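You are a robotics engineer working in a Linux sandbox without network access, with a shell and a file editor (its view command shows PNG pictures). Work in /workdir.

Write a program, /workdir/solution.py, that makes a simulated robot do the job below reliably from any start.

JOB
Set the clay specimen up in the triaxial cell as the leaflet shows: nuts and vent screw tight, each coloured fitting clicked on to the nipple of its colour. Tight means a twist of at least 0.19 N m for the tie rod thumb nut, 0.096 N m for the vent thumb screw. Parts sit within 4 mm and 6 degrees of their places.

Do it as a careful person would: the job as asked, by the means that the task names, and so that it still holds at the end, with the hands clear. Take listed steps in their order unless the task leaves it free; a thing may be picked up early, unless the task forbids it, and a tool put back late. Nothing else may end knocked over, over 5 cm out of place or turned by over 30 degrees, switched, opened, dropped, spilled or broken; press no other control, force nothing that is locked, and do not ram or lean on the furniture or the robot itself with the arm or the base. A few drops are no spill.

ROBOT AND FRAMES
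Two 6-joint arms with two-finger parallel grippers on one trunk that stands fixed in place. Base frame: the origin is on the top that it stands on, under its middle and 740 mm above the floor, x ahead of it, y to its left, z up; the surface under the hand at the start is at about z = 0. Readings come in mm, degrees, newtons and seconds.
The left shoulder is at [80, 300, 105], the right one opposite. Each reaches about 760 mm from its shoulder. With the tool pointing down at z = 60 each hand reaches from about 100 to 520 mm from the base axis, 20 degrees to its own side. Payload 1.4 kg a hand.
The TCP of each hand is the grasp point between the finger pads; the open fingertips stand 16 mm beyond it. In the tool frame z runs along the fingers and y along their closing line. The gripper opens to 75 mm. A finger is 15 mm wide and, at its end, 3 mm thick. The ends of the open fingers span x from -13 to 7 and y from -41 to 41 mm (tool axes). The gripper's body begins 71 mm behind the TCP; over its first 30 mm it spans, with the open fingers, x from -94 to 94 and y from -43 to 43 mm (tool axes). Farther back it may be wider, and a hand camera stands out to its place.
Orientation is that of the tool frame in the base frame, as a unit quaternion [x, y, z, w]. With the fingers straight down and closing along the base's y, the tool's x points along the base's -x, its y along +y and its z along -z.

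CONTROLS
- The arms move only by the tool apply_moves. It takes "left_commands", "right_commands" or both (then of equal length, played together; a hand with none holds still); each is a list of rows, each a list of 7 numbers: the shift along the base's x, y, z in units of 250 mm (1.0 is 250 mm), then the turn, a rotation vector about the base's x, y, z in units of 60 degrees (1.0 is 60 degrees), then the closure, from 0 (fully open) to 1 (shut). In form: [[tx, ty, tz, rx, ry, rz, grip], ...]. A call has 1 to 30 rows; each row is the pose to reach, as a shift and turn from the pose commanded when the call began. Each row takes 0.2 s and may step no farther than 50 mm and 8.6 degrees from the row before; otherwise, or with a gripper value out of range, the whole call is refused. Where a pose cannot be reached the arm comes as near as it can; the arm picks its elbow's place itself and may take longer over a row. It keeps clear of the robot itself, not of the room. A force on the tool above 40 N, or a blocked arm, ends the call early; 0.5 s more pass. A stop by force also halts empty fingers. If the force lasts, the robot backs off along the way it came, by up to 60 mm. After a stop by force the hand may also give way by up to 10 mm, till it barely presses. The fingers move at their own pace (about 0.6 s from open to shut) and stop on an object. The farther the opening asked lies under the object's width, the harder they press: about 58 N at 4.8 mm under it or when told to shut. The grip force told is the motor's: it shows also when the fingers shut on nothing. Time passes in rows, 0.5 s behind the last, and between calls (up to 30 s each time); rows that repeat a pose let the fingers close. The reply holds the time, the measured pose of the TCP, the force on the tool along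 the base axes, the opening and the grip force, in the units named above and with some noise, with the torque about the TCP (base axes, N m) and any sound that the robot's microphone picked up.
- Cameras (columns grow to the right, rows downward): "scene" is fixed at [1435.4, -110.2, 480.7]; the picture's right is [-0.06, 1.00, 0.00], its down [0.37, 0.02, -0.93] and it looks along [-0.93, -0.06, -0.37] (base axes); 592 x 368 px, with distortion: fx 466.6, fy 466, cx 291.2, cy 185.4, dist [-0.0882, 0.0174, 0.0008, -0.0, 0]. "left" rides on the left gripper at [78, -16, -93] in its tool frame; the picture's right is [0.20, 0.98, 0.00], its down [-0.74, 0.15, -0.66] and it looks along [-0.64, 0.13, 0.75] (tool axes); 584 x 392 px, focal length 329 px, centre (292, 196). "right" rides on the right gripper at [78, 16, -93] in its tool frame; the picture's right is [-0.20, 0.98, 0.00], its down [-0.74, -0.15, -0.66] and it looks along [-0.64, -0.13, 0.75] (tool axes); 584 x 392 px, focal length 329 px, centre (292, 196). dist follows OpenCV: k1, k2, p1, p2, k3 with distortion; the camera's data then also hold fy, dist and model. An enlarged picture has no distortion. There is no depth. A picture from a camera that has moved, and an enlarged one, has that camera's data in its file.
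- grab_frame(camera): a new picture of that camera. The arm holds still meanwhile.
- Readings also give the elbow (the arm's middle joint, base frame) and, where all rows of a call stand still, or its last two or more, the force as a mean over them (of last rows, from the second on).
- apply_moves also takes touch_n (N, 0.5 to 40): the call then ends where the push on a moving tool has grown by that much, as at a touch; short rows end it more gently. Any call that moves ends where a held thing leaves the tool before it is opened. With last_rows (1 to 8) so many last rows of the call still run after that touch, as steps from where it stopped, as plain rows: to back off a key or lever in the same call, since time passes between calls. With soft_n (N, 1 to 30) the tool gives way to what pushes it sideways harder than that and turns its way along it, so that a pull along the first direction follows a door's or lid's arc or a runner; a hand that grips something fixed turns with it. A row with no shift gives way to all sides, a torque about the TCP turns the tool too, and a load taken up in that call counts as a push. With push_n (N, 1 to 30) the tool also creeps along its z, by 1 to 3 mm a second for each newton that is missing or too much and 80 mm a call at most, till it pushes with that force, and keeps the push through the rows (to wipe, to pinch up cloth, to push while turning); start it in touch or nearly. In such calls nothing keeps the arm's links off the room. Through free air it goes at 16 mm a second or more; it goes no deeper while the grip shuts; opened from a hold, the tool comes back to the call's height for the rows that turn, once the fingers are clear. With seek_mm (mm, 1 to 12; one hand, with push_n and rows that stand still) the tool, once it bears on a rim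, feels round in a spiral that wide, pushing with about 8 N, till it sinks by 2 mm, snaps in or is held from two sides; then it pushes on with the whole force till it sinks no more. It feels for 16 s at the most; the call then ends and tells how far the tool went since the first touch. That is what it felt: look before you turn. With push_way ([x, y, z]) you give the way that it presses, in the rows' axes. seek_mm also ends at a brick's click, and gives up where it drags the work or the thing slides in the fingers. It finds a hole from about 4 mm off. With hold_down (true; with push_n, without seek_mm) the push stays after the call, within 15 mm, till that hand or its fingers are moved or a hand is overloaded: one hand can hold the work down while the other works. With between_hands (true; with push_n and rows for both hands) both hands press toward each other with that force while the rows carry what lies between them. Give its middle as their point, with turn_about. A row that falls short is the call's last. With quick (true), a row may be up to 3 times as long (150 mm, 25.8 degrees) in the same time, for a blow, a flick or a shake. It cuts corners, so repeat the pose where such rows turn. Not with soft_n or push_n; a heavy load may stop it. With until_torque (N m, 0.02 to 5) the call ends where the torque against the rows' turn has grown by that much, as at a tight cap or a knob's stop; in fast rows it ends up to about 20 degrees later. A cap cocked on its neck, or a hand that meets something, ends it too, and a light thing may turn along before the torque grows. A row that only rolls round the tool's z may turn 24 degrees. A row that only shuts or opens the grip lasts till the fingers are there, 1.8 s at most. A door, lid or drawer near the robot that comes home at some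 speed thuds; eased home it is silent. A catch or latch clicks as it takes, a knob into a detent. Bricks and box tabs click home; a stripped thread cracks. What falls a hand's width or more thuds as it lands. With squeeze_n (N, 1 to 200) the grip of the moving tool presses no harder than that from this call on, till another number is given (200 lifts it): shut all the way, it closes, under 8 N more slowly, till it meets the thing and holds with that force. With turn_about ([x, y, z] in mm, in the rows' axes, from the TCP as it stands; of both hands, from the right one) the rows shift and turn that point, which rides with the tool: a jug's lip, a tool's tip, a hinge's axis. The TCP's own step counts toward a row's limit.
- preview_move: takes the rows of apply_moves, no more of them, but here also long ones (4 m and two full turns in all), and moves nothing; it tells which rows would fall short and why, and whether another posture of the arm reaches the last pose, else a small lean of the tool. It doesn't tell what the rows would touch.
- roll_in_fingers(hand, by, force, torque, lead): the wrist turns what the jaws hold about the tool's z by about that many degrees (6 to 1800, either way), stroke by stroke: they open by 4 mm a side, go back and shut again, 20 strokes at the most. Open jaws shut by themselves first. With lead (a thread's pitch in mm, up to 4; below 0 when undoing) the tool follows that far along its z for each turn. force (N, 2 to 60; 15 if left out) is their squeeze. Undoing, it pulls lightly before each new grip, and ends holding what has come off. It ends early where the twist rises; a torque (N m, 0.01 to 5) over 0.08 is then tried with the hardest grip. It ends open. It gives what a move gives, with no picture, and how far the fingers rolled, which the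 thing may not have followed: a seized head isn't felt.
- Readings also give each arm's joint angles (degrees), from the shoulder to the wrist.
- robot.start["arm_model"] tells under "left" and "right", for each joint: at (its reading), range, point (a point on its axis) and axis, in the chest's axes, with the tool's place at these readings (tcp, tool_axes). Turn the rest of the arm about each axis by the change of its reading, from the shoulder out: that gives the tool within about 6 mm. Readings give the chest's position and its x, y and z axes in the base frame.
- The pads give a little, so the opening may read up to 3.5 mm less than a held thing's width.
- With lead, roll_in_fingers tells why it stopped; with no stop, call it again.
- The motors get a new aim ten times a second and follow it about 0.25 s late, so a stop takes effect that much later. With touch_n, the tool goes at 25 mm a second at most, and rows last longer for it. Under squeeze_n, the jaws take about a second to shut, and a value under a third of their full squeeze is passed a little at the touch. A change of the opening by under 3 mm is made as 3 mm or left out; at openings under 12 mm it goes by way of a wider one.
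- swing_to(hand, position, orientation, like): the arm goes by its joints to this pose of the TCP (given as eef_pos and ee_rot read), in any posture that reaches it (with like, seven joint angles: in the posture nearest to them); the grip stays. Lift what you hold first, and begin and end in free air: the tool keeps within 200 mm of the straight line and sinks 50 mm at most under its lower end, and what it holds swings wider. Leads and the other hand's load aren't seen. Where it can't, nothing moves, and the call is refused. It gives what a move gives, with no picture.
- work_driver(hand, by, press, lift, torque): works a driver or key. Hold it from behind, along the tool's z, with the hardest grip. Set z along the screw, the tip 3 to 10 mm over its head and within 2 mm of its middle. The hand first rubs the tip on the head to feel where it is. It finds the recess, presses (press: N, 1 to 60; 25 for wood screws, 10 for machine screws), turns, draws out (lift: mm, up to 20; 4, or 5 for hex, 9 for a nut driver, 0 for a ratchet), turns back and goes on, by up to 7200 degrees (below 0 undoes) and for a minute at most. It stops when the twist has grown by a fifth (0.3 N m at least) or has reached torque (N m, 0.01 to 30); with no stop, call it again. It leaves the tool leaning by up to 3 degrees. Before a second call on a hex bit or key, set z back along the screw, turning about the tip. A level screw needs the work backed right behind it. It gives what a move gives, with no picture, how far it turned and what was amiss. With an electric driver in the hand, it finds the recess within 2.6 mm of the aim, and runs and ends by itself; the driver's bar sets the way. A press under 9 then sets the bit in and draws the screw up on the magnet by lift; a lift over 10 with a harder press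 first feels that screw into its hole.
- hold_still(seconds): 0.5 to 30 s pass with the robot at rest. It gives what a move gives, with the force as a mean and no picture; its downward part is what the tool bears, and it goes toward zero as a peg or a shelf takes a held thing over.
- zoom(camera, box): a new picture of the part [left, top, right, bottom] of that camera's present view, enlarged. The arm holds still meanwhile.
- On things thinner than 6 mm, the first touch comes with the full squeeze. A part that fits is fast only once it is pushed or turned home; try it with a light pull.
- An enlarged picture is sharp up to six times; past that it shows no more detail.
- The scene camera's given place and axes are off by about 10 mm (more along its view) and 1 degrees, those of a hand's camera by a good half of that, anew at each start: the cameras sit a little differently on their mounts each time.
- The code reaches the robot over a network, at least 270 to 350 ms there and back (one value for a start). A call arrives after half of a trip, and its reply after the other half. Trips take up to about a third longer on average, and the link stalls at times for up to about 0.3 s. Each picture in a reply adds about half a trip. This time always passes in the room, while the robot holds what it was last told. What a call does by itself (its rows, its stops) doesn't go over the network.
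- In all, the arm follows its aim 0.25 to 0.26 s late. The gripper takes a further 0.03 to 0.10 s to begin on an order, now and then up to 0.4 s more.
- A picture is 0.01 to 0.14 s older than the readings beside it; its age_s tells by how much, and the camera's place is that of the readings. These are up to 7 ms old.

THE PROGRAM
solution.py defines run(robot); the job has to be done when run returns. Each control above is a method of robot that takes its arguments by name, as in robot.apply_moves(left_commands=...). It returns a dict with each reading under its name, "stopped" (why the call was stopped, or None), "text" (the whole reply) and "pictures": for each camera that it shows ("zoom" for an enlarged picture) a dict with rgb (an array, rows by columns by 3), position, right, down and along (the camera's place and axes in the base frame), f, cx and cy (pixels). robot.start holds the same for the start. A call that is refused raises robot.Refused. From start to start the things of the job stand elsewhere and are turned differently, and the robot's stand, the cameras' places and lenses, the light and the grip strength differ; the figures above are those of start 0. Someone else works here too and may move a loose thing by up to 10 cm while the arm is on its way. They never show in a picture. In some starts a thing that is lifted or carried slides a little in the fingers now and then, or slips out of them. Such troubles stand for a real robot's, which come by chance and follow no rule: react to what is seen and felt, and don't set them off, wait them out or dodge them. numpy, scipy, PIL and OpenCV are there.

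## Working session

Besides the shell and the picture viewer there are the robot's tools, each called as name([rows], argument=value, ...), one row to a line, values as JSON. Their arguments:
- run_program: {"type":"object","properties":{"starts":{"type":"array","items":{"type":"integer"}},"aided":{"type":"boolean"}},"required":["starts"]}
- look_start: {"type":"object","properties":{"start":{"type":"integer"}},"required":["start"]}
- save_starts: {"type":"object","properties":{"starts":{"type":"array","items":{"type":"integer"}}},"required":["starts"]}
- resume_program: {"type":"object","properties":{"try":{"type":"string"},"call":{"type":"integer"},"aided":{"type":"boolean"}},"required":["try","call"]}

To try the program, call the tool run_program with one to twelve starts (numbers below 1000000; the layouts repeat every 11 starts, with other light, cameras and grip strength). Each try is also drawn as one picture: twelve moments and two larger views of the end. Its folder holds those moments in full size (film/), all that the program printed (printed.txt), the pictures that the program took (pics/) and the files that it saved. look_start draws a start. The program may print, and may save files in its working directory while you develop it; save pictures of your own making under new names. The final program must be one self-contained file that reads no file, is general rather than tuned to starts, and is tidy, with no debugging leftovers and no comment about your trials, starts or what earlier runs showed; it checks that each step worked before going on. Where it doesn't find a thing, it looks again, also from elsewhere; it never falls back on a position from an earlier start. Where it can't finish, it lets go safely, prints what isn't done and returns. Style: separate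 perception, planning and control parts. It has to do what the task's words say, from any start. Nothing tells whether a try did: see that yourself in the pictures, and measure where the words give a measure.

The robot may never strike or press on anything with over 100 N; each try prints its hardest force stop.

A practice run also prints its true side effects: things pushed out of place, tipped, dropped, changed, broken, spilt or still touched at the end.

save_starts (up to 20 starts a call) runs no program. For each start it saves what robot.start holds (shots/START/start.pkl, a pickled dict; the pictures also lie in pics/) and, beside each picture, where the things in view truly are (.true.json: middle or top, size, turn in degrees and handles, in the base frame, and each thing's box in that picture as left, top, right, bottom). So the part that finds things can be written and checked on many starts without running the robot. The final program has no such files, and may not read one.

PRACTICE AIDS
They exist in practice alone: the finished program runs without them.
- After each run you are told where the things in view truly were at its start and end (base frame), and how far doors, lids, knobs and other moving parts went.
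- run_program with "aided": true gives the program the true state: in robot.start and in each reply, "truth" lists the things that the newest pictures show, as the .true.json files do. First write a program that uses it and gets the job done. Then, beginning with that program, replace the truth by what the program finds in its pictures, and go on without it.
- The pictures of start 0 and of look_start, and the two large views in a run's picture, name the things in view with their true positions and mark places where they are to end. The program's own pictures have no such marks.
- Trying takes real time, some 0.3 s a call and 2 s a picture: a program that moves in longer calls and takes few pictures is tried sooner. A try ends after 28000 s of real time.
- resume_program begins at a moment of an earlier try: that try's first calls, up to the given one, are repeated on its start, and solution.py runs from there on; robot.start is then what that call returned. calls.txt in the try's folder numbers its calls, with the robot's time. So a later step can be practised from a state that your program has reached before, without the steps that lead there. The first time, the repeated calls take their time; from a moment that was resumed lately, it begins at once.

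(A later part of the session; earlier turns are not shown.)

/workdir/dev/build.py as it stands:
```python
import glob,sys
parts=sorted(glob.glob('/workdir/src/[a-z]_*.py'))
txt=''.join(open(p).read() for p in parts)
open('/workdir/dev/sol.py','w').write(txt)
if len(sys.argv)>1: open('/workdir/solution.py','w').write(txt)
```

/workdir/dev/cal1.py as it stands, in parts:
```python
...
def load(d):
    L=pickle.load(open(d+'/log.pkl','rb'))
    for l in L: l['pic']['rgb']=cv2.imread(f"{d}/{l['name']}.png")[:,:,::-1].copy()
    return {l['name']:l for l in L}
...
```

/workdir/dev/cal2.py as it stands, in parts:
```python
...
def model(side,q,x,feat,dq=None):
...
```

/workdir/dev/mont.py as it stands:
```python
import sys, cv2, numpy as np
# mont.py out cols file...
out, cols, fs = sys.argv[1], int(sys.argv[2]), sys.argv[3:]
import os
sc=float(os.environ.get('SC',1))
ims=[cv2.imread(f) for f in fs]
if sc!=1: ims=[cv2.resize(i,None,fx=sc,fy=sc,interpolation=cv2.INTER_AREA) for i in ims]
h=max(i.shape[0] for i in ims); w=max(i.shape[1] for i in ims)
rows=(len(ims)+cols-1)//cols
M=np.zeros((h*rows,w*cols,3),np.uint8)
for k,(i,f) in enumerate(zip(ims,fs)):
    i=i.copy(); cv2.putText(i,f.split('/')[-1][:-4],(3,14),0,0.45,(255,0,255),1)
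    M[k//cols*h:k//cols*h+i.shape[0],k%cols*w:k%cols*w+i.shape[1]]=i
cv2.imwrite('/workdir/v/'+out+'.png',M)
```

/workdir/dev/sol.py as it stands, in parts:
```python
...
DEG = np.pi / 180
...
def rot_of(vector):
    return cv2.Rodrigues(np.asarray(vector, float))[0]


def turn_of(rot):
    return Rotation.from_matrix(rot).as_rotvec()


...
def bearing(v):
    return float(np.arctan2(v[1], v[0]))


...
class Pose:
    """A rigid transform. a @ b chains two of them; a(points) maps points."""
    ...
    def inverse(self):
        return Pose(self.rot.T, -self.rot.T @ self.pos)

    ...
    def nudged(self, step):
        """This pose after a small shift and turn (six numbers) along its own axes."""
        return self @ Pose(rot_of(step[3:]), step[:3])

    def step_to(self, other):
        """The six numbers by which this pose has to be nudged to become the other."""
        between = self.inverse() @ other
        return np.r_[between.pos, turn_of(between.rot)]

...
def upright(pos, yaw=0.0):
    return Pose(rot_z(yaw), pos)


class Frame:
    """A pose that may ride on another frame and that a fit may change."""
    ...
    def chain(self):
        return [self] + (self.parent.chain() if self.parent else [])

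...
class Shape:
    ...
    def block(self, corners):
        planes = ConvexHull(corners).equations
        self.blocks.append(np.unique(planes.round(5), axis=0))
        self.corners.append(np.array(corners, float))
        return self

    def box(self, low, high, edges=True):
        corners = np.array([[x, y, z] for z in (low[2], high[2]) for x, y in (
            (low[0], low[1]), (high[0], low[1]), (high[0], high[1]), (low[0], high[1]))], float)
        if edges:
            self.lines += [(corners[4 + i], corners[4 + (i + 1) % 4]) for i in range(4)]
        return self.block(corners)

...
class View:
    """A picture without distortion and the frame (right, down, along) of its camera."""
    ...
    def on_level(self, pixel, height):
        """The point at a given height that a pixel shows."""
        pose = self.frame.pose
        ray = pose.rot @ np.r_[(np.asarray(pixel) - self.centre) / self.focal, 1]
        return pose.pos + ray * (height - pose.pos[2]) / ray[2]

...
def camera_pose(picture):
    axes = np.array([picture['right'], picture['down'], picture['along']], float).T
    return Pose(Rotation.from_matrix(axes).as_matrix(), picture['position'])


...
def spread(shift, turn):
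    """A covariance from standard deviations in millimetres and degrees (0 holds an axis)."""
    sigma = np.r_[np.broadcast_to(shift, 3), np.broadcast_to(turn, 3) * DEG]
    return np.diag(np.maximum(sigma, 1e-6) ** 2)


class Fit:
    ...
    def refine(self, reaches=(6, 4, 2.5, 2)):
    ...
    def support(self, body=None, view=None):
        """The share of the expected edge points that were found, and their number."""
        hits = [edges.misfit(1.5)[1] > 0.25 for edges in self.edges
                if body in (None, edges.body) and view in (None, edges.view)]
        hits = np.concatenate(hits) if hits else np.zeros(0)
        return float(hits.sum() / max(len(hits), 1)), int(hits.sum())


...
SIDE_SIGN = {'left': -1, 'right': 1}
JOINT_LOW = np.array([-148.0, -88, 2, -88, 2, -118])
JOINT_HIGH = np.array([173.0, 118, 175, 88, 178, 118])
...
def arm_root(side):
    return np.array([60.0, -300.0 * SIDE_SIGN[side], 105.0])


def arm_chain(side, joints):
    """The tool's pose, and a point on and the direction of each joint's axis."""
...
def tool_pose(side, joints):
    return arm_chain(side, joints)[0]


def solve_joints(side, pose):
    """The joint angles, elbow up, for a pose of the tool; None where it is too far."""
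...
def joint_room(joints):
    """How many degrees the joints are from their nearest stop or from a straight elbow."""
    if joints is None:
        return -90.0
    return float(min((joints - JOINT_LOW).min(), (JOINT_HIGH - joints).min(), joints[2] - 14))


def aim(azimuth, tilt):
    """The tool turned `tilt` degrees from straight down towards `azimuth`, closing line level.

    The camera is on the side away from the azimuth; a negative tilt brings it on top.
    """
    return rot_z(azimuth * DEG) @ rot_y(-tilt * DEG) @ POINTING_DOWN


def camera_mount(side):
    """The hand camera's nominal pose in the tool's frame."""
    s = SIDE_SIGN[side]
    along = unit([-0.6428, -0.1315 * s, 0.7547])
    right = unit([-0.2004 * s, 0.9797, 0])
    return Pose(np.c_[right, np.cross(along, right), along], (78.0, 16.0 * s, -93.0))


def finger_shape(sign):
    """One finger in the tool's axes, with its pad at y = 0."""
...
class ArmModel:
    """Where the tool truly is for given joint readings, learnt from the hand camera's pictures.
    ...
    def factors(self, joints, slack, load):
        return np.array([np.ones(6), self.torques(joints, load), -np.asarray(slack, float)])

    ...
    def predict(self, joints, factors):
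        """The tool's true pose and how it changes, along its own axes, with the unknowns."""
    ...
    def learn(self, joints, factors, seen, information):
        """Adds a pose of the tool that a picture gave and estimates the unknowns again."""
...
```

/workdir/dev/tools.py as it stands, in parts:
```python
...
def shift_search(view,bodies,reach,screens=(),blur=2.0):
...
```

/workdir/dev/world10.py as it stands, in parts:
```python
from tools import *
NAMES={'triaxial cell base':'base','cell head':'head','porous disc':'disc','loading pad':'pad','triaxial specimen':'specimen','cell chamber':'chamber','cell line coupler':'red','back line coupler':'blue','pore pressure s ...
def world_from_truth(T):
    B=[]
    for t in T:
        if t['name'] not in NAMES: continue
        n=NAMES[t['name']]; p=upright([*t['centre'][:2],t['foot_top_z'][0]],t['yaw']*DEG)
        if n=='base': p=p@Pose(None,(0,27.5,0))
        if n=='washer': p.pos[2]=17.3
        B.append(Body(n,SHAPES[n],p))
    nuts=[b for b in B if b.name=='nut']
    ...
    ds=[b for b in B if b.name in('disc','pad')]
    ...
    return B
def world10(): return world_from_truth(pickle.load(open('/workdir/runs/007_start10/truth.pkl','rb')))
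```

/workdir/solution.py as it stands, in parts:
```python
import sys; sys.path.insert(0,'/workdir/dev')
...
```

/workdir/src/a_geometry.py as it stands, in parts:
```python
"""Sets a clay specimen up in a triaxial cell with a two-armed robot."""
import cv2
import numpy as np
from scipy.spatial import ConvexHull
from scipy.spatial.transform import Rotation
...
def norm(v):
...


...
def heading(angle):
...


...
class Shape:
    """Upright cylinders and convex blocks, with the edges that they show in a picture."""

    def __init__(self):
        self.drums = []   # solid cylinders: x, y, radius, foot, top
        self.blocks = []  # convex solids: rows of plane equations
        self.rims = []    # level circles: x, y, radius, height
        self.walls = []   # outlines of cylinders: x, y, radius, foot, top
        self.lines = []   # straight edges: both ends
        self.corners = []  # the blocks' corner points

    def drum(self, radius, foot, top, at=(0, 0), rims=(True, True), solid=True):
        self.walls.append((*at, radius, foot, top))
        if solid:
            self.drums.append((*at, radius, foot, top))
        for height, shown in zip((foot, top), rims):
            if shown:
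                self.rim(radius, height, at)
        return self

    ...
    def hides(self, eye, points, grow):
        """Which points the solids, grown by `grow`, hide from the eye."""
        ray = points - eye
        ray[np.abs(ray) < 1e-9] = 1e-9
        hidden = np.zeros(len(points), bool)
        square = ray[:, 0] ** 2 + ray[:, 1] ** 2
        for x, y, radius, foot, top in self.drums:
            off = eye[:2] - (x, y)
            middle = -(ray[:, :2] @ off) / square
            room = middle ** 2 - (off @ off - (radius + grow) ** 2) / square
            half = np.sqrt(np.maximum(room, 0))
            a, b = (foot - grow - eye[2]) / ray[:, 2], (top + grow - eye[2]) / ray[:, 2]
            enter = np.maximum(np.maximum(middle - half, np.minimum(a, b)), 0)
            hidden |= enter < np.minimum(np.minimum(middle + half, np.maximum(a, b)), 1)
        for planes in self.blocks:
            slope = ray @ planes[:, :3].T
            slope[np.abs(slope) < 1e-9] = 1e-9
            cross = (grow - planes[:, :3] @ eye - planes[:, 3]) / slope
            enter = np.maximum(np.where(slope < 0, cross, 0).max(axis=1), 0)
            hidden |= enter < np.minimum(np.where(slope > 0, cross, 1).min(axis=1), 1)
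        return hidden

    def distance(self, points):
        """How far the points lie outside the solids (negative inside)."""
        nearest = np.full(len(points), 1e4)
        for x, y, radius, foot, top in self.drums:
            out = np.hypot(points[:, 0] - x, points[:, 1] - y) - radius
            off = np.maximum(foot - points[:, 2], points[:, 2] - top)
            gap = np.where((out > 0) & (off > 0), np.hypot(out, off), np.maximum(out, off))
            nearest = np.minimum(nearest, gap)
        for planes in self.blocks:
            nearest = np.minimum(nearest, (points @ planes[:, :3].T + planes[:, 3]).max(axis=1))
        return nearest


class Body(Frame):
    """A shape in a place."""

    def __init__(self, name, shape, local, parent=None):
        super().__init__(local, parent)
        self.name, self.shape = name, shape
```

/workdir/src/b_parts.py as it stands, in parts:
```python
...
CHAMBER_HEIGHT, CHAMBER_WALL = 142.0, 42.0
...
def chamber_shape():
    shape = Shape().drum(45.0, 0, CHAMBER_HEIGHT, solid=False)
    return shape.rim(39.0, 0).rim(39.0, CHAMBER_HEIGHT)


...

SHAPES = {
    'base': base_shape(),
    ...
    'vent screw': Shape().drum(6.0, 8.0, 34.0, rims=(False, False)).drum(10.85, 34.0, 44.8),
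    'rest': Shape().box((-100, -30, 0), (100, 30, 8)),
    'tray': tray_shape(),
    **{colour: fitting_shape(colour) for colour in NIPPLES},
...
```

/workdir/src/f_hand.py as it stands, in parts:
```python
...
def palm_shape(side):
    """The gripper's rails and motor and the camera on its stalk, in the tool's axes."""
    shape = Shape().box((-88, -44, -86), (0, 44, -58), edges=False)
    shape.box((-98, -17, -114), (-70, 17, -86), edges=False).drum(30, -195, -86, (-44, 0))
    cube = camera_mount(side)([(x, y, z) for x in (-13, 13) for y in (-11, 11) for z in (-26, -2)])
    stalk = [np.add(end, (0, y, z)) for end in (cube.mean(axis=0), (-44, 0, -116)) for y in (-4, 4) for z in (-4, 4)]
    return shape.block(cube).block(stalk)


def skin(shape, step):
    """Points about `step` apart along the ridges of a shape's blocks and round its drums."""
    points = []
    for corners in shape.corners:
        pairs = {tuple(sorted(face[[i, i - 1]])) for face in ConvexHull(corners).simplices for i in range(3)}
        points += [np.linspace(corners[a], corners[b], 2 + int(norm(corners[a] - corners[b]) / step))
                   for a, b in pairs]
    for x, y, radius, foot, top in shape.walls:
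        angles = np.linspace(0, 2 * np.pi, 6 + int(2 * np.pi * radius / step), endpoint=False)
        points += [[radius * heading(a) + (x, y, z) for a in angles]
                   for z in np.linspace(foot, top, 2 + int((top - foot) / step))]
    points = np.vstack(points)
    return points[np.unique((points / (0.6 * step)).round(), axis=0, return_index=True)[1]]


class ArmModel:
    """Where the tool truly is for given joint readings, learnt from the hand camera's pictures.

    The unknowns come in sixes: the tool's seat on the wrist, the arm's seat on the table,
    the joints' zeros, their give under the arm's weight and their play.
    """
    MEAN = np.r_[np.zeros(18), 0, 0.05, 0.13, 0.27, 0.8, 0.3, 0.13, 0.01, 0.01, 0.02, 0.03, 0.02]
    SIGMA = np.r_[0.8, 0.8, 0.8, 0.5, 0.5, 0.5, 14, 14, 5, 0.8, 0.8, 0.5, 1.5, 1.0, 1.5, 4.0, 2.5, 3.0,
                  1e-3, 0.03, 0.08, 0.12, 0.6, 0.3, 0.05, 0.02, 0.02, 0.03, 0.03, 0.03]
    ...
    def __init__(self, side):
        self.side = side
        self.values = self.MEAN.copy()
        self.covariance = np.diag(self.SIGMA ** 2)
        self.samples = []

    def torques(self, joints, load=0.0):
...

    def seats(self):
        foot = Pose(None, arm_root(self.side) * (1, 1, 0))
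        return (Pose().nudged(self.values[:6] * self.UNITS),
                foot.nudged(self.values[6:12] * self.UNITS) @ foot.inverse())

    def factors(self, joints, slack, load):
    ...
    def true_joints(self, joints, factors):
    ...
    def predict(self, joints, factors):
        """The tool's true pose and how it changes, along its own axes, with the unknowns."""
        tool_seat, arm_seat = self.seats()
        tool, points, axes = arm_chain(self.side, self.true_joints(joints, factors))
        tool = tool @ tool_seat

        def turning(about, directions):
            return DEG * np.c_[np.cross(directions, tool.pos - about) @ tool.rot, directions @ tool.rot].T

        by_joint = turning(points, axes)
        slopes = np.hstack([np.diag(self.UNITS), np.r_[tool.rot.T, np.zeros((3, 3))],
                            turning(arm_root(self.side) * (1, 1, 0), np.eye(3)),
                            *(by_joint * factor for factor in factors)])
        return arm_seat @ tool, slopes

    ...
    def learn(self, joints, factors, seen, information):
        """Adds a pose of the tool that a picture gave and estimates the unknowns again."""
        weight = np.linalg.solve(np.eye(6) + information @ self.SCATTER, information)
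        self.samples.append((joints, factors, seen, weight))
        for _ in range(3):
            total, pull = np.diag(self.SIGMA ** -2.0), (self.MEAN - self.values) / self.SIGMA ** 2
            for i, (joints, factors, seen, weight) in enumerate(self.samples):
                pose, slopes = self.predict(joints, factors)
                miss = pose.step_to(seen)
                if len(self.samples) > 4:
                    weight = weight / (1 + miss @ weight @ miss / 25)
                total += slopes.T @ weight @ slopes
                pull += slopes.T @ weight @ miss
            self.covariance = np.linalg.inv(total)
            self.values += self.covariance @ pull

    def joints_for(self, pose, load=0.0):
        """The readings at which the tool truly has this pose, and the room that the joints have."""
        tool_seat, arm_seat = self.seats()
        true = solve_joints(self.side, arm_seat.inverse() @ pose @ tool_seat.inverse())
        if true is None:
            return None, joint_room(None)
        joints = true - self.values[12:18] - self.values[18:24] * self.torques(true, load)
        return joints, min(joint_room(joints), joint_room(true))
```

View /workdir/v/a.png

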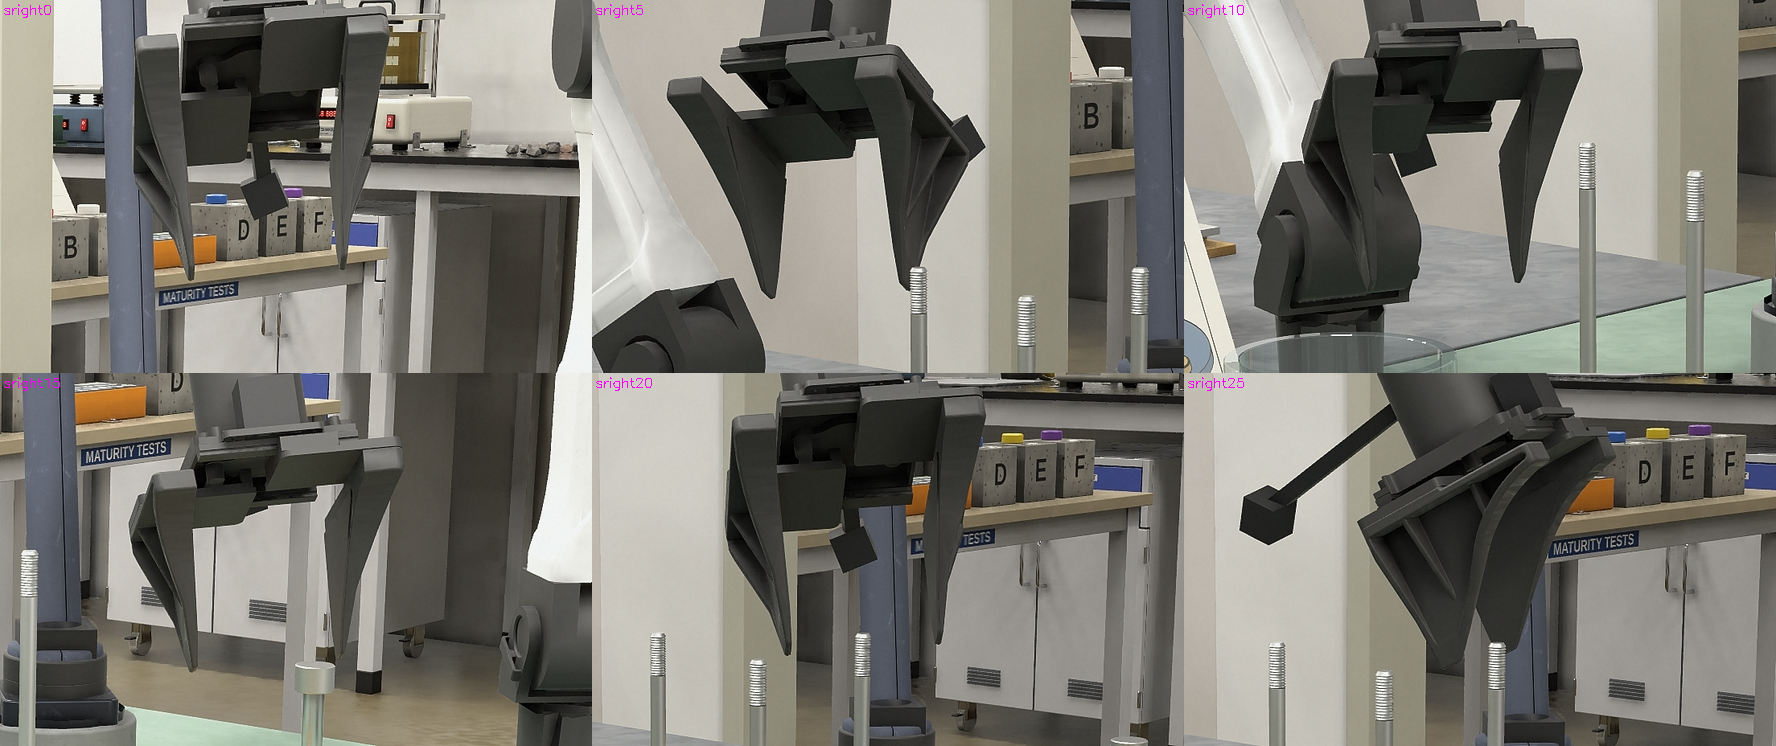

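```bash
cd /workdir; cat dev/cal1.py; python3 - <<'E'
import re
p='/workdir/src/a_geometry.py'; s=open(p).read()
s=s.replace('''import cv2
import numpy as np
''','''from functools import cached_property

import cv2
import numpy as np
''')
s=s.replace('''        self.drums = []   # solid cylinders: x, y, radius, foot, top
''','''        self.drums = []   # cylinders: x, y, radius, foot, top, bore
''')
s=s.replace('''    def drum(self, radius, foot, top, at=(0, 0), rims=(True, True), solid=True):
        self.walls.append((*at, radius, foot, top))
        if solid:
            self.drums.append((*at, radius, foot, top))
''','''    def drum(self, radius, foot, top, at=(0, 0), rims=(True, True), bore=0.0, outline=True):
        self.drums.append((*at, radius, foot, top, bore))
        if outline:
            self.walls.append((*at, radius, foot, top))
''')
s=s.replace('''    def __init__(self):
        self.drums = []''','''    def __init__(self, opaque=True):
        self.opaque = opaque
        self.drums = []''')
s=s.replace('''        hidden = np.zeros(len(points), bool)
        square =''','''        hidden = np.zeros(len(points), bool)
        if not self.opaque:
            return hidden
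        square =''')
s=s.replace('''        for x, y, radius, foot, top in self.drums:
            off = eye''','''        for x, y, radius, foot, top, _ in self.drums:
            off = eye''')
s=s.replace('''        for x, y, radius, foot, top in self.drums:
            out = np.hypot(points[:, 0] - x, points[:, 1] - y) - radius
''','''        for x, y, radius, foot, top, bore in self.drums:
            out = np.hypot(points[:, 0] - x, points[:, 1] - y)
            out = np.maximum(out - radius, bore - out) if bore else out - radius
''')
s=s.replace('''        return nearest


class Body''','''        return nearest

    @cached_property
    def skin(self):
        """Points a few millimetres apart along the blocks' ridges and round the cylinders."""
        points = []
        for corners in self.corners:
            faces = ConvexHull(corners).simplices
            for a, b in {tuple(sorted(face[[i, i - 1]])) for face in faces for i in range(3)}:
                points.append(np.linspace(corners[a], corners[b], 2 + int(norm(corners[a] - corners[b]) / 9)))
        for x, y, radius, foot, top, _ in self.drums:
            ring = [radius * heading(a) for a in np.linspace(0, 2 * np.pi, 7 + int(radius / 2))[1:]]
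            rows = 2 + int((top - foot) / max(5, radius / 2))
            points += [np.add(ring, (x, y, z)) for z in np.linspace(foot, top, rows)]
        points = np.vstack(points)
        return points[np.unique((points / 2).round(), axis=0, return_index=True)[1]]

    @cached_property
    def bounds(self):
        return self.skin.min(axis=0) - 1, self.skin.max(axis=0) + 1

    @cached_property
    def middle(self):
        return (self.bounds[0] + self.bounds[1]) / 2

    @cached_property
    def extent(self):
        return float(np.linalg.norm(self.skin - self.middle, axis=1).max())

    def gap(self, points, limit):
        """The least distance of the points from the solids, if it is under the limit."""
        low, high = self.bounds
        near = points[((points > low - limit) & (points < high + limit)).all(axis=1)]
        return min(limit, self.distance(near).min()) if len(near) else limit


class Body''')
open(p,'w').write(s)
p='/workdir/src/b_parts.py'; s=open(p).read()
s=s.replace("shape = Shape().drum(45.0, 0, CHAMBER_HEIGHT, solid=False)","shape = Shape(opaque=False).drum(45.0, 0, CHAMBER_HEIGHT, bore=39.0)")
open(p,'w').write(s)
p='/workdir/src/f_hand.py'; s=open(p).read()
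i=s.index('def skin('); j=s.index('class ArmModel')
s=s[:i]+s[j:]
open(p,'w').write(s)
E
python3 dev/build.py; python3 dev/mont.py a 2 runs/009_start10/s_full.png runs/009_start21/s_full.png; ls runs/00[2-8]*/ | head -80
```

```text
from world10 import *
import sys,os
def load(d):
    L=pickle.load(open(d+'/log.pkl','rb'))
    for l in L: l['pic']['rgb']=cv2.imread(f"{d}/{l['name']}.png")[:,:,::-1].copy()
    return {l['name']:l for l in L}
def fingers(w=75):
    s=Shape()
    for k in(-1,1):
        s.block([[x,k*(w/2+y),z] for x,y,z in [(-8,0,12),(6,0,12),(-8,4,12),(6,4,12),(-90,0,-60),(16,0,-60),(-90,20,-60),(16,32,-60)]])
    return s.box((-90,-45,-90),(2,45,-58),edges=False)
if __name__=='__main__':
  st=sys.argv[1]
  L=load(f'/workdir/runs/009_start{st}'); B=world10()
  for b in B:
    if b.name=='base': b.local=upright((409,-94.2,0),144.62*DEG)@Pose(None,(0,27.5,0))
  out=[];ims=[]
  for side in('left','right'):
    for i in range(45):
        l=L[f'{side}{i}']; c0=camera_pose(l['pic']); v=View(l['pic'],Frame(c0))
        v.screens=[Body('f',fingers(),camera_mount(side).inverse(),v.frame)]
        s,sc=shift_search(v,B,60,blur=2.5)
        v.frame.local=v.frame.local.nudged([0,0,0,s[1]/v.focal,-s[0]/v.focal,0])
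        f=Fit([(v,B)],{v.frame:spread(15,3)}).refine((20,20,16,16,12,12,8,8,6,6,4,3,2))
        m=camera_mount(side).inverse()
        e=(c0@m).step_to(v.frame.local@m)/[1,1,1,DEG,DEG,DEG]
        q=np.delete(l['r'][side+'_joint angles'],2)
        out.append(dict(side=side,i=i,q=q,read=(c0.rot,c0.pos),true=(v.frame.local.rot,v.frame.local.pos),cov=f.covariance(v.frame),sup=f.support()))
        if i<14: print(side,i,q,e,np.round(f.support(),2))
  pickle.dump(out,open(f'cal{st}.pkl','wb'))
runs/002_start10/:
base.png
base2.png
calls.txt
cpl.png
discs.png
film
film.png
head.png
l0.png
l1.png
l2.png
l3.png
l4.png
l5.png
l6.png
l7.png
l8.png
leaf.png
pics
printed.txt
solution.py
tray.png

runs/003_start10/:
calls.txt
f0.png
f1.png
f2.png
film
film.png
g0.png
g1.png
g2.png
g3.png
pics
printed.txt
solution.py

runs/004_start10/:
calls.txt
film
film.png
g0.png
g1.png
g2.png
g3.png
g4.png
g5.png
h0.png
log.pkl
pics
printed.txt
solution.py

runs/005_start10/:
c0.png
c1.png
c2.png
c3.png
calls.txt
film
film.png
log.pkl
pics
printed.txt
solution.py
t0.png
t1.png
t2.png
t3.png

runs/006_start10/:
calls.txt
film
film.png
log.pkl
pics
printed.txt
solution.py
```

View /workdir/v/a.png

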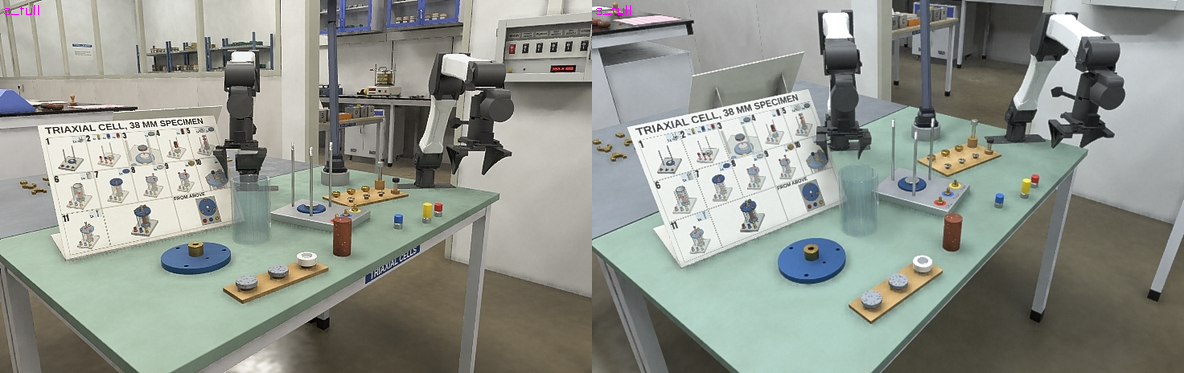

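```bash
cd /workdir/dev; export OMP_NUM_THREADS=1; cat > t_model.py <<'E'
from cal1 import *
import time
for st in (10,21):
    L=load(f'/workdir/runs/009_start{st}')
    sc=Frame(camera_pose(L['s_full']['pic'])); v=View(L['s_full']['pic'],sc); W=world10()
    s,_=shift_search(v,W,60); sc.local=sc.local.nudged([0,0,0,s[1]/v.focal,-s[0]/v.focal,0]); f=Fit([(v,W)],{sc:spread(15,3)}).refine((8,6,4,3,2,2))
    print(st,'scene',camera_pose(L['s_full']['pic']).step_to(sc.local)/[1,1,1,DEG,DEG,DEG],f.support())
    out={'scene':(sc.local.rot,sc.local.pos)}
    leaf=upright((466,-519,0),124*DEG)
    for px,h in ({10:[((66,260),0),((38,126),265),((222,106),265),((53,233),3)],21:[((89,268),0),((37,124),265),((223,88),265),((61,230),3)]}[st]):
        print('  leaflet',leaf.inverse()(v.on_level(px,h)))
    for side in('left','right'):
        cam=Frame(camera_mount(side)); v2=View(L[f'f{side}0']['pic'],cam)
        B=[Body('f',finger_shape(k),Pose(None,(0,37.5*k,0))) for k in (1,-1)]
        s,_=shift_search(v2,B,25,blur=1.5)
        cam.local=cam.local.nudged([-s[0]*130/v2.focal,-s[1]*130/v2.focal,0,0,0,0])
        Fit([(v2,B)],{cam:spread(5,.2)}).refine((12,12,10,8,6,4,3))
        print(side,'mount',camera_mount(side).step_to(cam.local)/[1,1,1,DEG,DEG,DEG])
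        A=[d for d in pickle.load(open(f'cal{st}.pkl','rb')) if d['side']==side]; prev=A[0]['q']
        M=ArmModel(side); errs=[]; t=time.time()
        R,p=cam.local.rot,cam.local.pos
        # tool nudge -> camera nudge
        K=np.zeros((6,6)); K[:3,:3]=R.T; K[3:,3:]=R.T; K[:3,3:]=R.T@np.cross(np.eye(3),p).T
        for d in A:
            dq=d['q']-prev; prev=d['q']
            if d['sup'][0]<.85: continue
            q=solve_joints(side,Pose(*d['read'])@camera_mount(side).inverse())
            fac=M.factors(q,np.tanh(dq/2),0); seen=Pose(*d['true'])@cam.local.inverse()
            errs.append(M.predict(q,fac)[0].step_to(seen)/[1,1,1,DEG,DEG,DEG])
            M.learn(q,fac,seen,K.T@np.linalg.inv(d['cov'])@K)
        errs=np.array(errs); print(' n',len(errs),'time',time.time()-t); print(np.linalg.norm(errs[:,:3],axis=1).round(1)); print(M.values.reshape(-1,6))
        out[side]=dict(mount=(R,p),values=M.values,cov=M.covariance)
    pickle.dump(out,open(f'known{st}.pkl','wb'))
E
timeout 300 python3 t_model.py
```

```text
10 scene [  6.36   6.83 -16.03  -0.36   1.13   0.65] (0.9638439581351094, 1013)
  leaflet [-208.15  -87.02   -0.  ]
  leaflet [-210.73   30.51  265.  ]
  leaflet [424.38 411.42 265.  ]
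  leaflet [-202.34  104.58    3.  ]
left mount [ 4.24 -1.93 -7.02 -0.1   0.13  0.17]
 n 38 time 0.5064601898193359
[6.6 2.1 2.  2.1 0.3 0.6 1.  0.5 0.1 0.3 0.8 0.5 0.4 0.5 0.4 0.2 0.4 0.2 1.2 0.2 0.5 0.4 0.6 0.9 1.3 0.4 1.1 0.7 0.7 0.1 1.  0.4 0.2 1.3 2.  1.1 0.2 0.8]
[[ 0.09 -0.21 -0.08 -0.05 -0.26  0.14]
 [ 7.58 -0.12 -3.03  0.17 -0.95  0.01]
 [-0.06  0.06 -0.12  1.03 -0.54 -2.88]
 [ 0.    0.04  0.1   0.24  0.6   0.3 ]
 [ 0.15  0.02  0.01  0.01  0.03  0.02]]
right mount [-3.49 -4.12 -5.64  0.37 -0.03 -0.06]
 n 34 time 0.41138529777526855
[30.   1.6  1.5  0.6  1.4  0.7  1.7  0.6  0.9  1.5  1.3  0.2  0.7  0.4  0.6  0.8  1.   0.5  0.9  0.3  0.5  0.6  0.6  0.9  0.9  0.7  1.2  0.2  0.4  1.7  0.8  1.1  0.5
  0.4]
[[  0.07  -0.08   0.35  -0.09   0.08   0.04]
 [-22.62   4.1    1.46   0.13  -0.67   0.06]
 [  0.53   0.02  -0.82  -5.79   2.24   0.54]
 [  0.     0.06   0.17   0.23   1.44   0.3 ]
 [  0.12  -0.02   0.     0.03   0.02   0.01]]
21 scene [ 5.41  0.71 -7.65 -0.75  0.15  0.14] (0.9236569274269557, 980)
  leaflet [-209.75  -90.45    0.  ]
  leaflet [-201.71   72.28  265.  ]
  leaflet [228.8   49.18 265.  ]
  leaflet [-211.84   89.52    3.  ]
left mount [ 2.53  0.43 -4.95 -0.1  -0.03 -0.29]
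 n 40 time 0.5616369247436523
[6.4 6.1 1.3 0.4 1.9 1.7 0.6 0.4 0.3 0.2 0.6 0.8 0.7 0.6 0.3 0.4 0.6 0.6 0.2 1.3 0.3 0.3 0.5 0.8 0.4 1.1 0.6 1.1 0.7 0.9 0.4 0.8 0.7 0.5 0.4 1.1 1.9 1.3 0.4 1.3]
[[-0.24 -0.07  0.05 -0.21  0.12  0.09]
 [ 7.38 -0.36 -3.45  0.14 -0.96  0.01]
 [-0.09  0.08 -0.12  1.06 -0.57 -2.67]
 [ 0.    0.04  0.1   0.28  0.78  0.3 ]
 [ 0.15  0.02  0.01  0.01  0.03  0.03]]
right mount [-4.23 -4.77  2.29  0.03 -0.92  0.33]
 n 34 time 0.40879273414611816
[24.9  3.4  3.9  5.   3.2  1.8  1.5  1.8  1.4  1.4  0.8  4.5  1.1  0.7  0.4  0.5  0.3  0.9  0.9  0.3  0.4  0.6  0.9  0.7  1.1  1.2  9.5  1.   0.6  0.6  0.8  0.5  0.6
  0.6]
[[ -4.53  -2.32   5.13  -0.89   0.68   0.67]
 [-23.13   4.49  -0.35   0.15  -0.69   0.05]
 [  0.47   0.04  -0.67  -5.73   2.19  -0.5 ]
 [  0.     0.05   0.13   0.18   1.29   0.3 ]
 [  0.12  -0.01   0.01   0.02   0.03   0.02]]
```

```bash
cd /workdir; python3 - <<'E'
p='/workdir/src/b_parts.py'; s=open(p).read()
s=s.replace('''SHAPES = {''','''def leaflet_shape():
    """The leaning board and the room over its foot, with its face towards -y."""
    corners = [(x, y, z) for x in (-210, 210) for y, z in ((-92, 0), (55, 265), (68, 265), (96, 0))]
    shape = Shape().block(corners)
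    shape.lines = [(np.array(corners[a], float), np.array(corners[b], float))
                   for a, b in ((0, 1), (4, 5), (0, 4), (1, 5))]
    return shape


def rest_shape():
    shape = Shape().box((-100, -30, 0), (100, 30, 8))
    for x in (-70, 0, 70):
        shape.drum(13.0, 8, 16, (x, 0), rims=(True, False))
    return shape


SHAPES = {''')
s=s.replace("""    'rest': Shape().box((-100, -30, 0), (100, 30, 8)),
""","""    'rest': rest_shape(),
    'leaflet': leaflet_shape(),
    'trunk': Shape().drum(50, 0, 70).drum(24, 70, 900),
""")
open(p,'w').write(s)
p='/workdir/src/f_hand.py'; s=open(p).read()
i=s.index('    def joints_for(')
s=s[:i]+'''    def chain(self, true):
        """The tool's pose and the joints' places for true joint angles."""
        tool, points, _ = arm_chain(self.side, true)
        return self.arm_seat @ tool @ self.tool_seat, self.arm_seat(points)

    def solve(self, pose):
        """The true joint angles that give the tool this pose, or None."""
        return solve_joints(self.side, self.arm_seat.inverse() @ pose @ self.tool_seat.inverse())

    def reading(self, true, load=0.0):
        """What the joints read, play aside, at these true angles."""
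        return true - self.values[12:18] - self.values[18:24] * self.torques(true, load)

    def room(self, true):
        return joint_room(None) if true is None else min(joint_room(true), joint_room(true - self.values[12:18]))
'''
s=s.replace('''    def seats(self):
        foot = Pose(None, arm_root(self.side) * (1, 1, 0))
        return (Pose().nudged(self.values[:6] * self.UNITS),
                foot.nudged(self.values[6:12] * self.UNITS) @ foot.inverse())
''','''    def adopt(self, values):
        foot = Pose(None, arm_root(self.side) * (1, 1, 0))
        self.values = values
        self.tool_seat = Pose().nudged(values[:6] * self.UNITS)
        self.arm_seat = foot.nudged(values[6:12] * self.UNITS) @ foot.inverse()
''')
s=s.replace('''        self.values = self.MEAN.copy()
''','''        self.adopt(self.MEAN)
''')
s=s.replace('''        tool_seat, arm_seat = self.seats()
        tool, points, axes = arm_chain(self.side, self.true_joints(joints, factors))
        tool = tool @ tool_seat
''','''        tool, points, axes = arm_chain(self.side, self.true_joints(joints, factors))
        tool = tool @ self.tool_seat
''')
s=s.replace("return arm_seat @ tool, slopes","return self.arm_seat @ tool, slopes")
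s=s.replace("self.values += self.covariance @ pull","self.adopt(self.values + self.covariance @ pull)")
s=s.replace('''    stalk = [np.add(end, (0, y, z)) for end in (cube.mean(axis=0), (-44, 0, -116)) for y in (-4, 4) for z in (-4, 4)]''','''    stalk = [np.add(end, (0, y, z)) for end in (cube.mean(axis=0), (-44, 0, -120)) for y in (-4, 4) for z in (-4, 4)]''')
open(p,'w').write(s)
E
cat > src/g_plan.py <<'E'


# =====================================================================================
# Planning: clearances and paths
# =====================================================================================
FINGERS = {sign: finger_shape(sign) for sign in (1, -1)}
PALMS = {side: palm_shape(side) for side in SIDE_SIGN}
FULL_OPENING = 75.0
LINK_RADIUS = 42.0


class Space:
    """The room that one arm has among the bodies, with a given opening and load.

    `load` is a shape and its pose in the tool's frame. The hand may touch the bodies in
    `by_hand` and the load those in `by_load` (None there stands for the table).
    """

    def __init__(self, model, bodies, opening, load=None, by_hand=(), by_load=()):
        self.model = model
        self.movers = [(FINGERS[sign], Pose(None, (0, sign * opening / 2, 0)), by_hand) for sign in FINGERS]
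        self.movers.append((PALMS[model.side], Pose(), ()))
        if load:
            self.movers.append((*load, by_load))
        self.bodies = [(body, body.pose.inverse(), body.pose(body.shape.skin)) for body in bodies]
        self.middles = np.array([body.pose(body.shape.middle) for body in bodies])
        self.extents = np.array([body.shape.extent for body in bodies])

    def hand_gap(self, tool, limit):
        """How near the hand and its load come to anything, if it is nearer than the limit."""
        for shape, local, allowed in self.movers:
            pose = tool @ local
            points, back = pose(shape.skin), pose.inverse()
            if None not in allowed:
                limit = min(limit, points[:, 2].min())
            apart = np.linalg.norm(self.middles - pose(shape.middle), axis=1) - self.extents - shape.extent
            for i in np.flatnonzero(apart < limit):
                body, inverse, skin = self.bodies[i]
                if body not in allowed:
                    limit = min(body.shape.gap(inverse(points), limit), shape.gap(back(skin), limit))
        return limit

    def gap(self, joints, limit):
        tool, points = self.model.chain(joints)
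        links = np.vstack([np.linspace(points[i], points[i + 1], n) for i, n in ((1, 6), (2, 8), (3, 3))])
        near = min(limit + LINK_RADIUS, links[:, 2].min())
        for body, inverse, _ in self.bodies:
            if body.shape.bounds[1][2] + body.pose.pos[2] > links[:, 2].min() - near:
                near = body.shape.gap(inverse(links), near)
        return self.hand_gap(tool, near - LINK_RADIUS)

    def sweep(self, a, b):
        """About how far any part of the hand moves between two postures."""
        return float(np.abs(b - a) @ (600, 600, 520, 330, 260, 150)) * DEG

    def passable(self, a, b, margin):
        """Whether the straight way between two postures keeps the margin."""
        length, done = max(self.sweep(a, b), 1e-6), 0.0
        while done < length:
            gap = self.gap(a + (b - a) * done / length, 90)
            if gap < margin:
                return False
            done += max(gap - margin / 2, 5)
        return True

    def route(self, start, goal, margin):
        """Postures that lead from start to goal in straight steps, or None."""
        margin = min(margin, self.gap(start, 50) - 1, self.gap(goal, 50) - 1)
        if self.passable(start, goal, margin):
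            return [start, goal]
        chance = np.random.default_rng(0)
        trees = [[[start]], [[goal]]]
        for turn in range(600):
            own, other = trees[turn % 2], trees[1 - turn % 2]
            wish = start + (goal - start) * chance.uniform(-0.2, 1.2)
            wish = wish + chance.normal((0, -14, -5, 0, 0, 0), (15, 15, 15, 20, 15, 25)) * (1 + turn / 200)
            wish = np.clip(wish, JOINT_LOW + (8, 8, 20, 8, 8, 8), JOINT_HIGH - 8)
            branch = min(own, key=lambda path: self.sweep(path[-1], wish))
            step = branch[-1] + (wish - branch[-1]) * min(1, chance.uniform(60, 400) / self.sweep(branch[-1], wish))
            if self.gap(step, 50) < margin or not self.passable(branch[-1], step, margin):
                continue
            own.append(branch + [step])
            facing = min(other, key=lambda path: self.sweep(path[-1], step))
            if self.passable(step, facing[-1], margin):
                path = own[-1] + facing[::-1]
                return self.straighten(path[::-1] if turn % 2 else path, margin)
        return None

    def straighten(self, path, margin):
        if len(path) <= 2:
            return path
        last = next((i for i in range(len(path) - 1, 1, -1) if self.passable(path[0], path[i], margin)), 1)
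        return [path[0]] + self.straighten(path[last:], margin)
E
cat > src/h_arm.py <<'E'


# =====================================================================================
# Control
# =====================================================================================
class Trouble(Exception):
    """A step did not work out."""


def between(a, b, share):
    """A pose on the straight way from a to b."""
    return Pose(rot_of(share * turn_of(b.rot @ a.rot.T)) @ a.rot, a.pos + share * (b.pos - a.pos))


def apart(a, b):
    """The distance and the angle in degrees between two poses."""
    return norm(a.pos - b.pos), norm(turn_of(a.rot @ b.rot.T)) / DEG


class Arm:
    """Moves one arm to true poses and keeps the frames of its hand up to date."""
    PLAY = np.array([0.13, 0.05, 0.05, 0.05, 0.05, 0.05])

    def __init__(self, robot, side):
        self.robot, self.side = robot, side
        self.model = ArmModel(side)
        self.hand = Frame(Pose())
        self.camera = Frame(camera_mount(side), self.hand)
        self.fingers = [Body('finger', FINGERS[sign], Pose(), self.hand) for sign in FINGERS]
        self.palm = Body('palm', PALMS[side], Pose(), self.hand)
        self.load, self.weight = None, 0.0
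        self.closure, self.slack, self.joints = 0.0, np.zeros(6), None
        self.note(robot.start)
        self.command = self.read

    def note(self, reply):
        def value(name):
            return np.array(reply[f'{self.side}_{name}'], float)

        self.read = Pose(Rotation.from_quat(value('ee_rot')).as_matrix(), value('eef_pos'))
        joints = solve_joints(self.side, self.read)
        if joints is None or joints[2] < 25:
            joints = np.delete(value('joint angles'), 2)
        if self.joints is not None:
            self.slack = np.clip(self.slack + (joints - self.joints) / self.PLAY, -1, 1)
        self.joints = joints
        self.force = value('mean force' if f'{self.side}_mean force' in reply else 'ft_force')
        self.torque, self.opening, self.squeeze = value('ft_torque'), value('gripper_width'), value('gripper_force')
        self.stopped, self.text = reply.get('stopped'), reply.get('text', '')
        for finger, sign in zip(self.fingers, FINGERS):
            finger.local = Pose(None, (0, sign * self.opening / 2, 0))
        self.locate()

    def locate(self):
        self.factors = self.model.factors(self.joints, self.slack, self.weight)
        self.posture = self.model.true_joints(self.joints, self.factors)
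        self.hand.local = self.model.chain(self.posture)[0]

    @property
    def pose(self):
        return self.hand.local

    def send(self, poses, **options):
        """Plays commanded poses as rows; False if the arm was stopped on the way."""
        for first in range(0, len(poses), 30):
            rows = [[*((pose.pos - self.command.pos) / 250), *(turn_of(pose.rot @ self.command.rot.T) / (60 * DEG)),
                     self.closure] for pose in poses[first:first + 30]]
            self.note(self.robot.apply_moves(**{self.side + '_commands': rows}, **options))
            self.command = self.read if self.stopped else poses[first:first + 30][-1]
            if self.stopped:
                return False
        return True

    def commanded(self, posture):
        return tool_pose(self.side, self.model.reading(posture, self.weight))

    def follow(self, postures, pace, hold=0, **options):
        """Goes through true postures with steps of about `pace` millimetres a row."""
        poses = [self.command]
        for a, b in zip(postures, postures[1:]):
            for share in np.linspace(0, 1, 2 + int(np.abs(b - a).max() / 0.5))[1:]:
                poses.append(self.commanded(a + share * (b - a)))
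        steps = [max(distance, 5.5 * angle) for distance, angle in map(apart, poses, poses[1:])]
        marks = np.r_[0, np.cumsum(steps)] + 1e-9 * np.arange(len(poses))
        places = np.interp(np.linspace(0, marks[-1], 2 + int(marks[-1] / pace))[1:], marks, range(len(poses)))
        rows = [between(poses[min(int(place), len(poses) - 2)], poses[min(int(place) + 1, len(poses) - 1)],
                        place - min(int(place), len(poses) - 2)) for place in places]
        return self.send(rows + rows[-1:] * hold, **options)

    def postures(self, poses):
        found = [self.model.solve(pose) for pose in poses]
        if min(map(self.model.room, found)) < -1:
            raise Trouble(f'the {self.side} arm does not reach that far')
        return found

    def line(self, pose, pace=15.0, hold=0, **options):
        """Moves the tool in a straight line."""
        distance, angle = apart(self.pose, pose)
        shares = np.linspace(0, 1, 2 + int(max(distance, 5 * angle) / 8))[1:]
        return self.follow([self.posture] + self.postures([between(self.pose, pose, s) for s in shares]),
                           pace, hold, **options)

    def grip(self, opening, squeeze=200, hold=3):
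        self.closure = float(np.clip(1 - opening / FULL_OPENING, 0, 1))
        self.send([self.command] * hold, squeeze_n=squeeze)
E
cat > dev/exp.py <<'E'
import sys; sys.path.insert(0,'/workdir/dev')
from world10 import *
import time
def known_world(T):
    B=world_from_truth(T)
    for t in T:
        if t['name']=='leaflet': B.append(Body('leaflet',SHAPES['leaflet'],upright([*t['centre'][:2],0],t['yaw']*DEG)))
    B.append(Body('trunk',SHAPES['trunk'],Pose()))
    return B
class X:
    """experiments on start 10 with the known calibration"""
    def __init__(s,robot,st=10):
        s.robot=robot; K=pickle.load(open(f'/workdir/dev/known{st}.pkl','rb'))
        s.W=known_world(pickle.load(open('/workdir/runs/007_start10/truth.pkl','rb')))
        s.get('base').local=upright((409,-94.2,0),144.62*DEG)@Pose(None,(0,27.5,0))
        s.scene=Frame(Pose(*K['scene'])); s.arms={}; s.n=0
        for side in('left','right'):
            a=s.arms[side]=Arm(robot,side); a.model.adopt(K[side]['values']); a.model.covariance=K[side]['cov']; a.camera.local=Pose(*K[side]['mount']); a.locate()
        s.L,s.R=s.arms['left'],s.arms['right']; s.log=[]
    def get(s,name,i=0): return [b for b in s.W if b.name==name][i]
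    def space(s,a,opening=None,**k):
        return Space(a.model,[b for b in s.W if b is not a.load],a.opening if opening is None else opening,a.load and (a.load.shape,a.load.local),**k)
    def go(s,a,pose,margin=15,pace=35):
        r=s.space(a).route(a.posture,a.postures([pose])[0],margin); ok=a.follow(r,pace,hold=1)
        if not ok: print('STOP go',a.stopped)
    def save(s,name,p,frame):
        cv2.imwrite(name+'.png',p['rgb'][:,:,::-1])
        s.log.append(dict(name=name,pic={k:v for k,v in p.items() if k!='rgb'},cam=(frame.pose.rot,frame.pose.pos),hands={k:(a.pose.rot,a.pose.pos,a.opening) for k,a in s.arms.items()}))
        pickle.dump(s.log,open('log.pkl','wb')); return View(p,Frame(frame.pose))
    def snap(s,name,a,P=None,half=40):
        if P is None: return s.save(name,s.robot.grab_frame(camera=a.side)['pictures'][a.side],a.camera)
        d=a.camera.pose.inverse()(P); u,v=d[:2]/d[2]*329+(292,196); h=329*half/d[2]
        u=np.clip(u,h,584-h); v=np.clip(v,h*.67,392-h*.67)
        return s.save(name,s.robot.zoom(camera=a.side,box=[u-h,v-h*.67,u+h,v+h*.67])['pictures']['zoom'],a.camera)
    def zoom(s,name,P,half=110):
        d=s.scene.pose.inverse()(P); x=d[:2]/d[2]; r2=x@x; u,v=x*(1-.088*r2+.017*r2*r2)*466+(291,185); h=466*half/d[2]
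        u=np.clip(u,h,592-h); v=np.clip(v,h*.62,368-h*.62)
        return s.save(name,s.robot.zoom(camera='scene',box=[u-h,v-h*.62,u+h,v+h*.62])['pictures']['zoom'],s.scene)
    def show(s,a,tag='',want=None):
        lag=solve_joints(a.side,a.command); lag=None if lag is None else lag-a.joints
        print(tag,'pos',a.pose.pos,'' if want is None else f'err {a.pose.pos-want.pos} {turn_of(a.pose.rot@want.rot.T)/DEG}','lag',lag,'F',a.force,'T',a.torque,'w',a.opening,a.squeeze,a.stopped or '')
E
python3 dev/build.py; cat > dev/p1.py <<'E'
from exp import *
class FakeRobot:
    start=pickle.load(open('/workdir/shots/10/start.pkl','rb'))
x=X(FakeRobot()); a=x.R
print(a.pose.pos,x.space(a).gap(a.posture,50),x.space(x.L).gap(x.L.posture,50))
rest=x.get('rest'); print(rest.pose.pos)
for P in ([-100,30],[100,30],[0,30],[85,0],[35,30],[70,20]):
  p=rest.pose([*P,0]); az=bearing(p-arm_root('right'))/DEG
  for tilt in (40,45,50,53):
    T=Pose(aim(az,tilt),p+[0,0,4])@Pose(None,(0,0,-15)); q=a.model.solve(T)
    print(P,p,norm((p-arm_root('right'))[:2]),tilt,q,a.model.room(q),None if q is None else x.space(a,0,by_hand=[rest,None]).gap(q,50))
t=time.time(); T=Pose(aim(10,45),(660,-150,120)); r=x.space(a).route(a.posture,a.model.solve(T),15); print(r,time.time()-t)
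E
cd dev; python3 p1.py
```

```text
[ 399.67 -295.18  125.7 ] 11.145970431203267 50.0
[ 772. -209.    0.]
[-100, 30] [ 809.93 -306.27    0.  ] 749.9520433476891 40 None -90.0 None
[-100, 30] [ 809.93 -306.27    0.  ] 749.9520433476891 45 None -90.0 None
[-100, 30] [ 809.93 -306.27    0.  ] 749.9520433476891 50 None -90.0 None
[-100, 30] [ 809.93 -306.27    0.  ] 749.9520433476891 53 None -90.0 None
[100, 30] [ 686.79 -148.67    0.  ] 644.8032805281866 40 None -90.0 None
[100, 30] [ 686.79 -148.67    0.  ] 644.8032805281866 45 [12.61 68.98 32.86 33.75 89.43 -0.66] 18.86260536539104 12.675110485696521
[100, 30] [ 686.79 -148.67    0.  ] 644.8032805281866 50 [12.59 61.11 51.33 18.15 89.36 -0.62] 37.33483603335606 0.6147249720393866
[100, 30] [ 686.79 -148.67    0.  ] 644.8032805281866 53 [12.57 58.36 58.68 10.56 89.32 -0.59] 44.67690165453573 -7.755311761628947
[0, 30] [ 748.36 -227.47    0.  ] 692.1702600882551 40 None -90.0 None
[0, 30] [ 748.36 -227.47    0.  ] 692.1702600882551 45 None -90.0 None
[0, 30] [ 748.36 -227.47    0.  ] 692.1702600882551 50 None -90.0 None
[0, 30] [ 748.36 -227.47    0.  ] 692.1702600882551 53 None -90.0 None
[85, 0] [ 719.67 -142.02    0.  ] 678.3220926557518 40 None -90.0 None
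[85, 0] [ 719.67 -142.02    0.  ] 678.3220926557518 45 None -90.0 None
[85, 0] [ 719.67 -142.02    0.  ] 678.3220926557518 50 None -90.0 None
[85, 0] [ 719.67 -142.02    0.  ] 678.3220926557518 53 [12.53 72.34 31.42 23.84 89.37 -0.55] 17.419842659595982 -7.755311761628921
[35, 30] [ 726.81 -199.89    0.  ] 674.2846057273492 40 None -90.0 None
[35, 30] [ 726.81 -199.89    0.  ] 674.2846057273492 45 None -90.0 None
[35, 30] [ 726.81 -199.89    0.  ] 674.2846057273492 50 None -90.0 None
[35, 30] [ 726.81 -199.89    0.  ] 674.2846057273492 53 [ 7.79 70.19 35.68 21.72 89.56 -0.48] 21.682799433704204 -10.41593250089112
[70, 20] [ 713.14 -166.15    0.  ] 666.7170067634268 40 None -90.0 None
[70, 20] [ 713.14 -166.15    0.  ] 666.7170067634268 45 None -90.0 None
[70, 20] [ 713.14 -166.15    0.  ] 666.7170067634268 50 [10.71 71.62 30.79 28.19 89.47 -0.56] 16.787901459993652 -2.0495530593378533
[70, 20] [ 713.14 -166.15    0.  ] 666.7170067634268 53 [10.7  66.22 43.49 17.88 89.43 -0.54] 29.49172812923286 -7.755311761629059Traceback (most recent call last):
  File "/workdir/dev/p1.py", line 12, in <module>
    t=time.time(); T=Pose(aim(10,45),(660,-150,120)); r=x.space(a).route(a.posture,a.model.solve(T),15); print(r,time.time()-t)
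                                                        ~~~~~~~~~~~~~~~~^^^^^^^^^^^^^^^^^^^^^^^^^^^^^^^
  File "/workdir/dev/sol.py", line 813, in route
    margin = min(margin, self.gap(start, 50) - 1, self.gap(goal, 50) - 1)
                                                  ~~~~~~~~^^^^^^^^^^
  File "/workdir/dev/sol.py", line 789, in gap
    tool, points = self.model.chain(joints)
                   ~~~~~~~~~~~~~~~~^^^^^^^^
  File "/workdir/dev/sol.py", line 733, in chain
    tool, points, _ = arm_chain(self.side, true)
                      ~~~~~~~~~^^^^^^^^^^^^^^^^^
  File "/workdir/dev/sol.py", line 568, in arm_chain
    sign, q = SIDE_SIGN[side], np.asarray(joints) * DEG
                               ~~~~~~~~~~~~~~~~~~~^~~~~
TypeError: unsupported operand type(s) for *: 'NoneType' and 'float'
```

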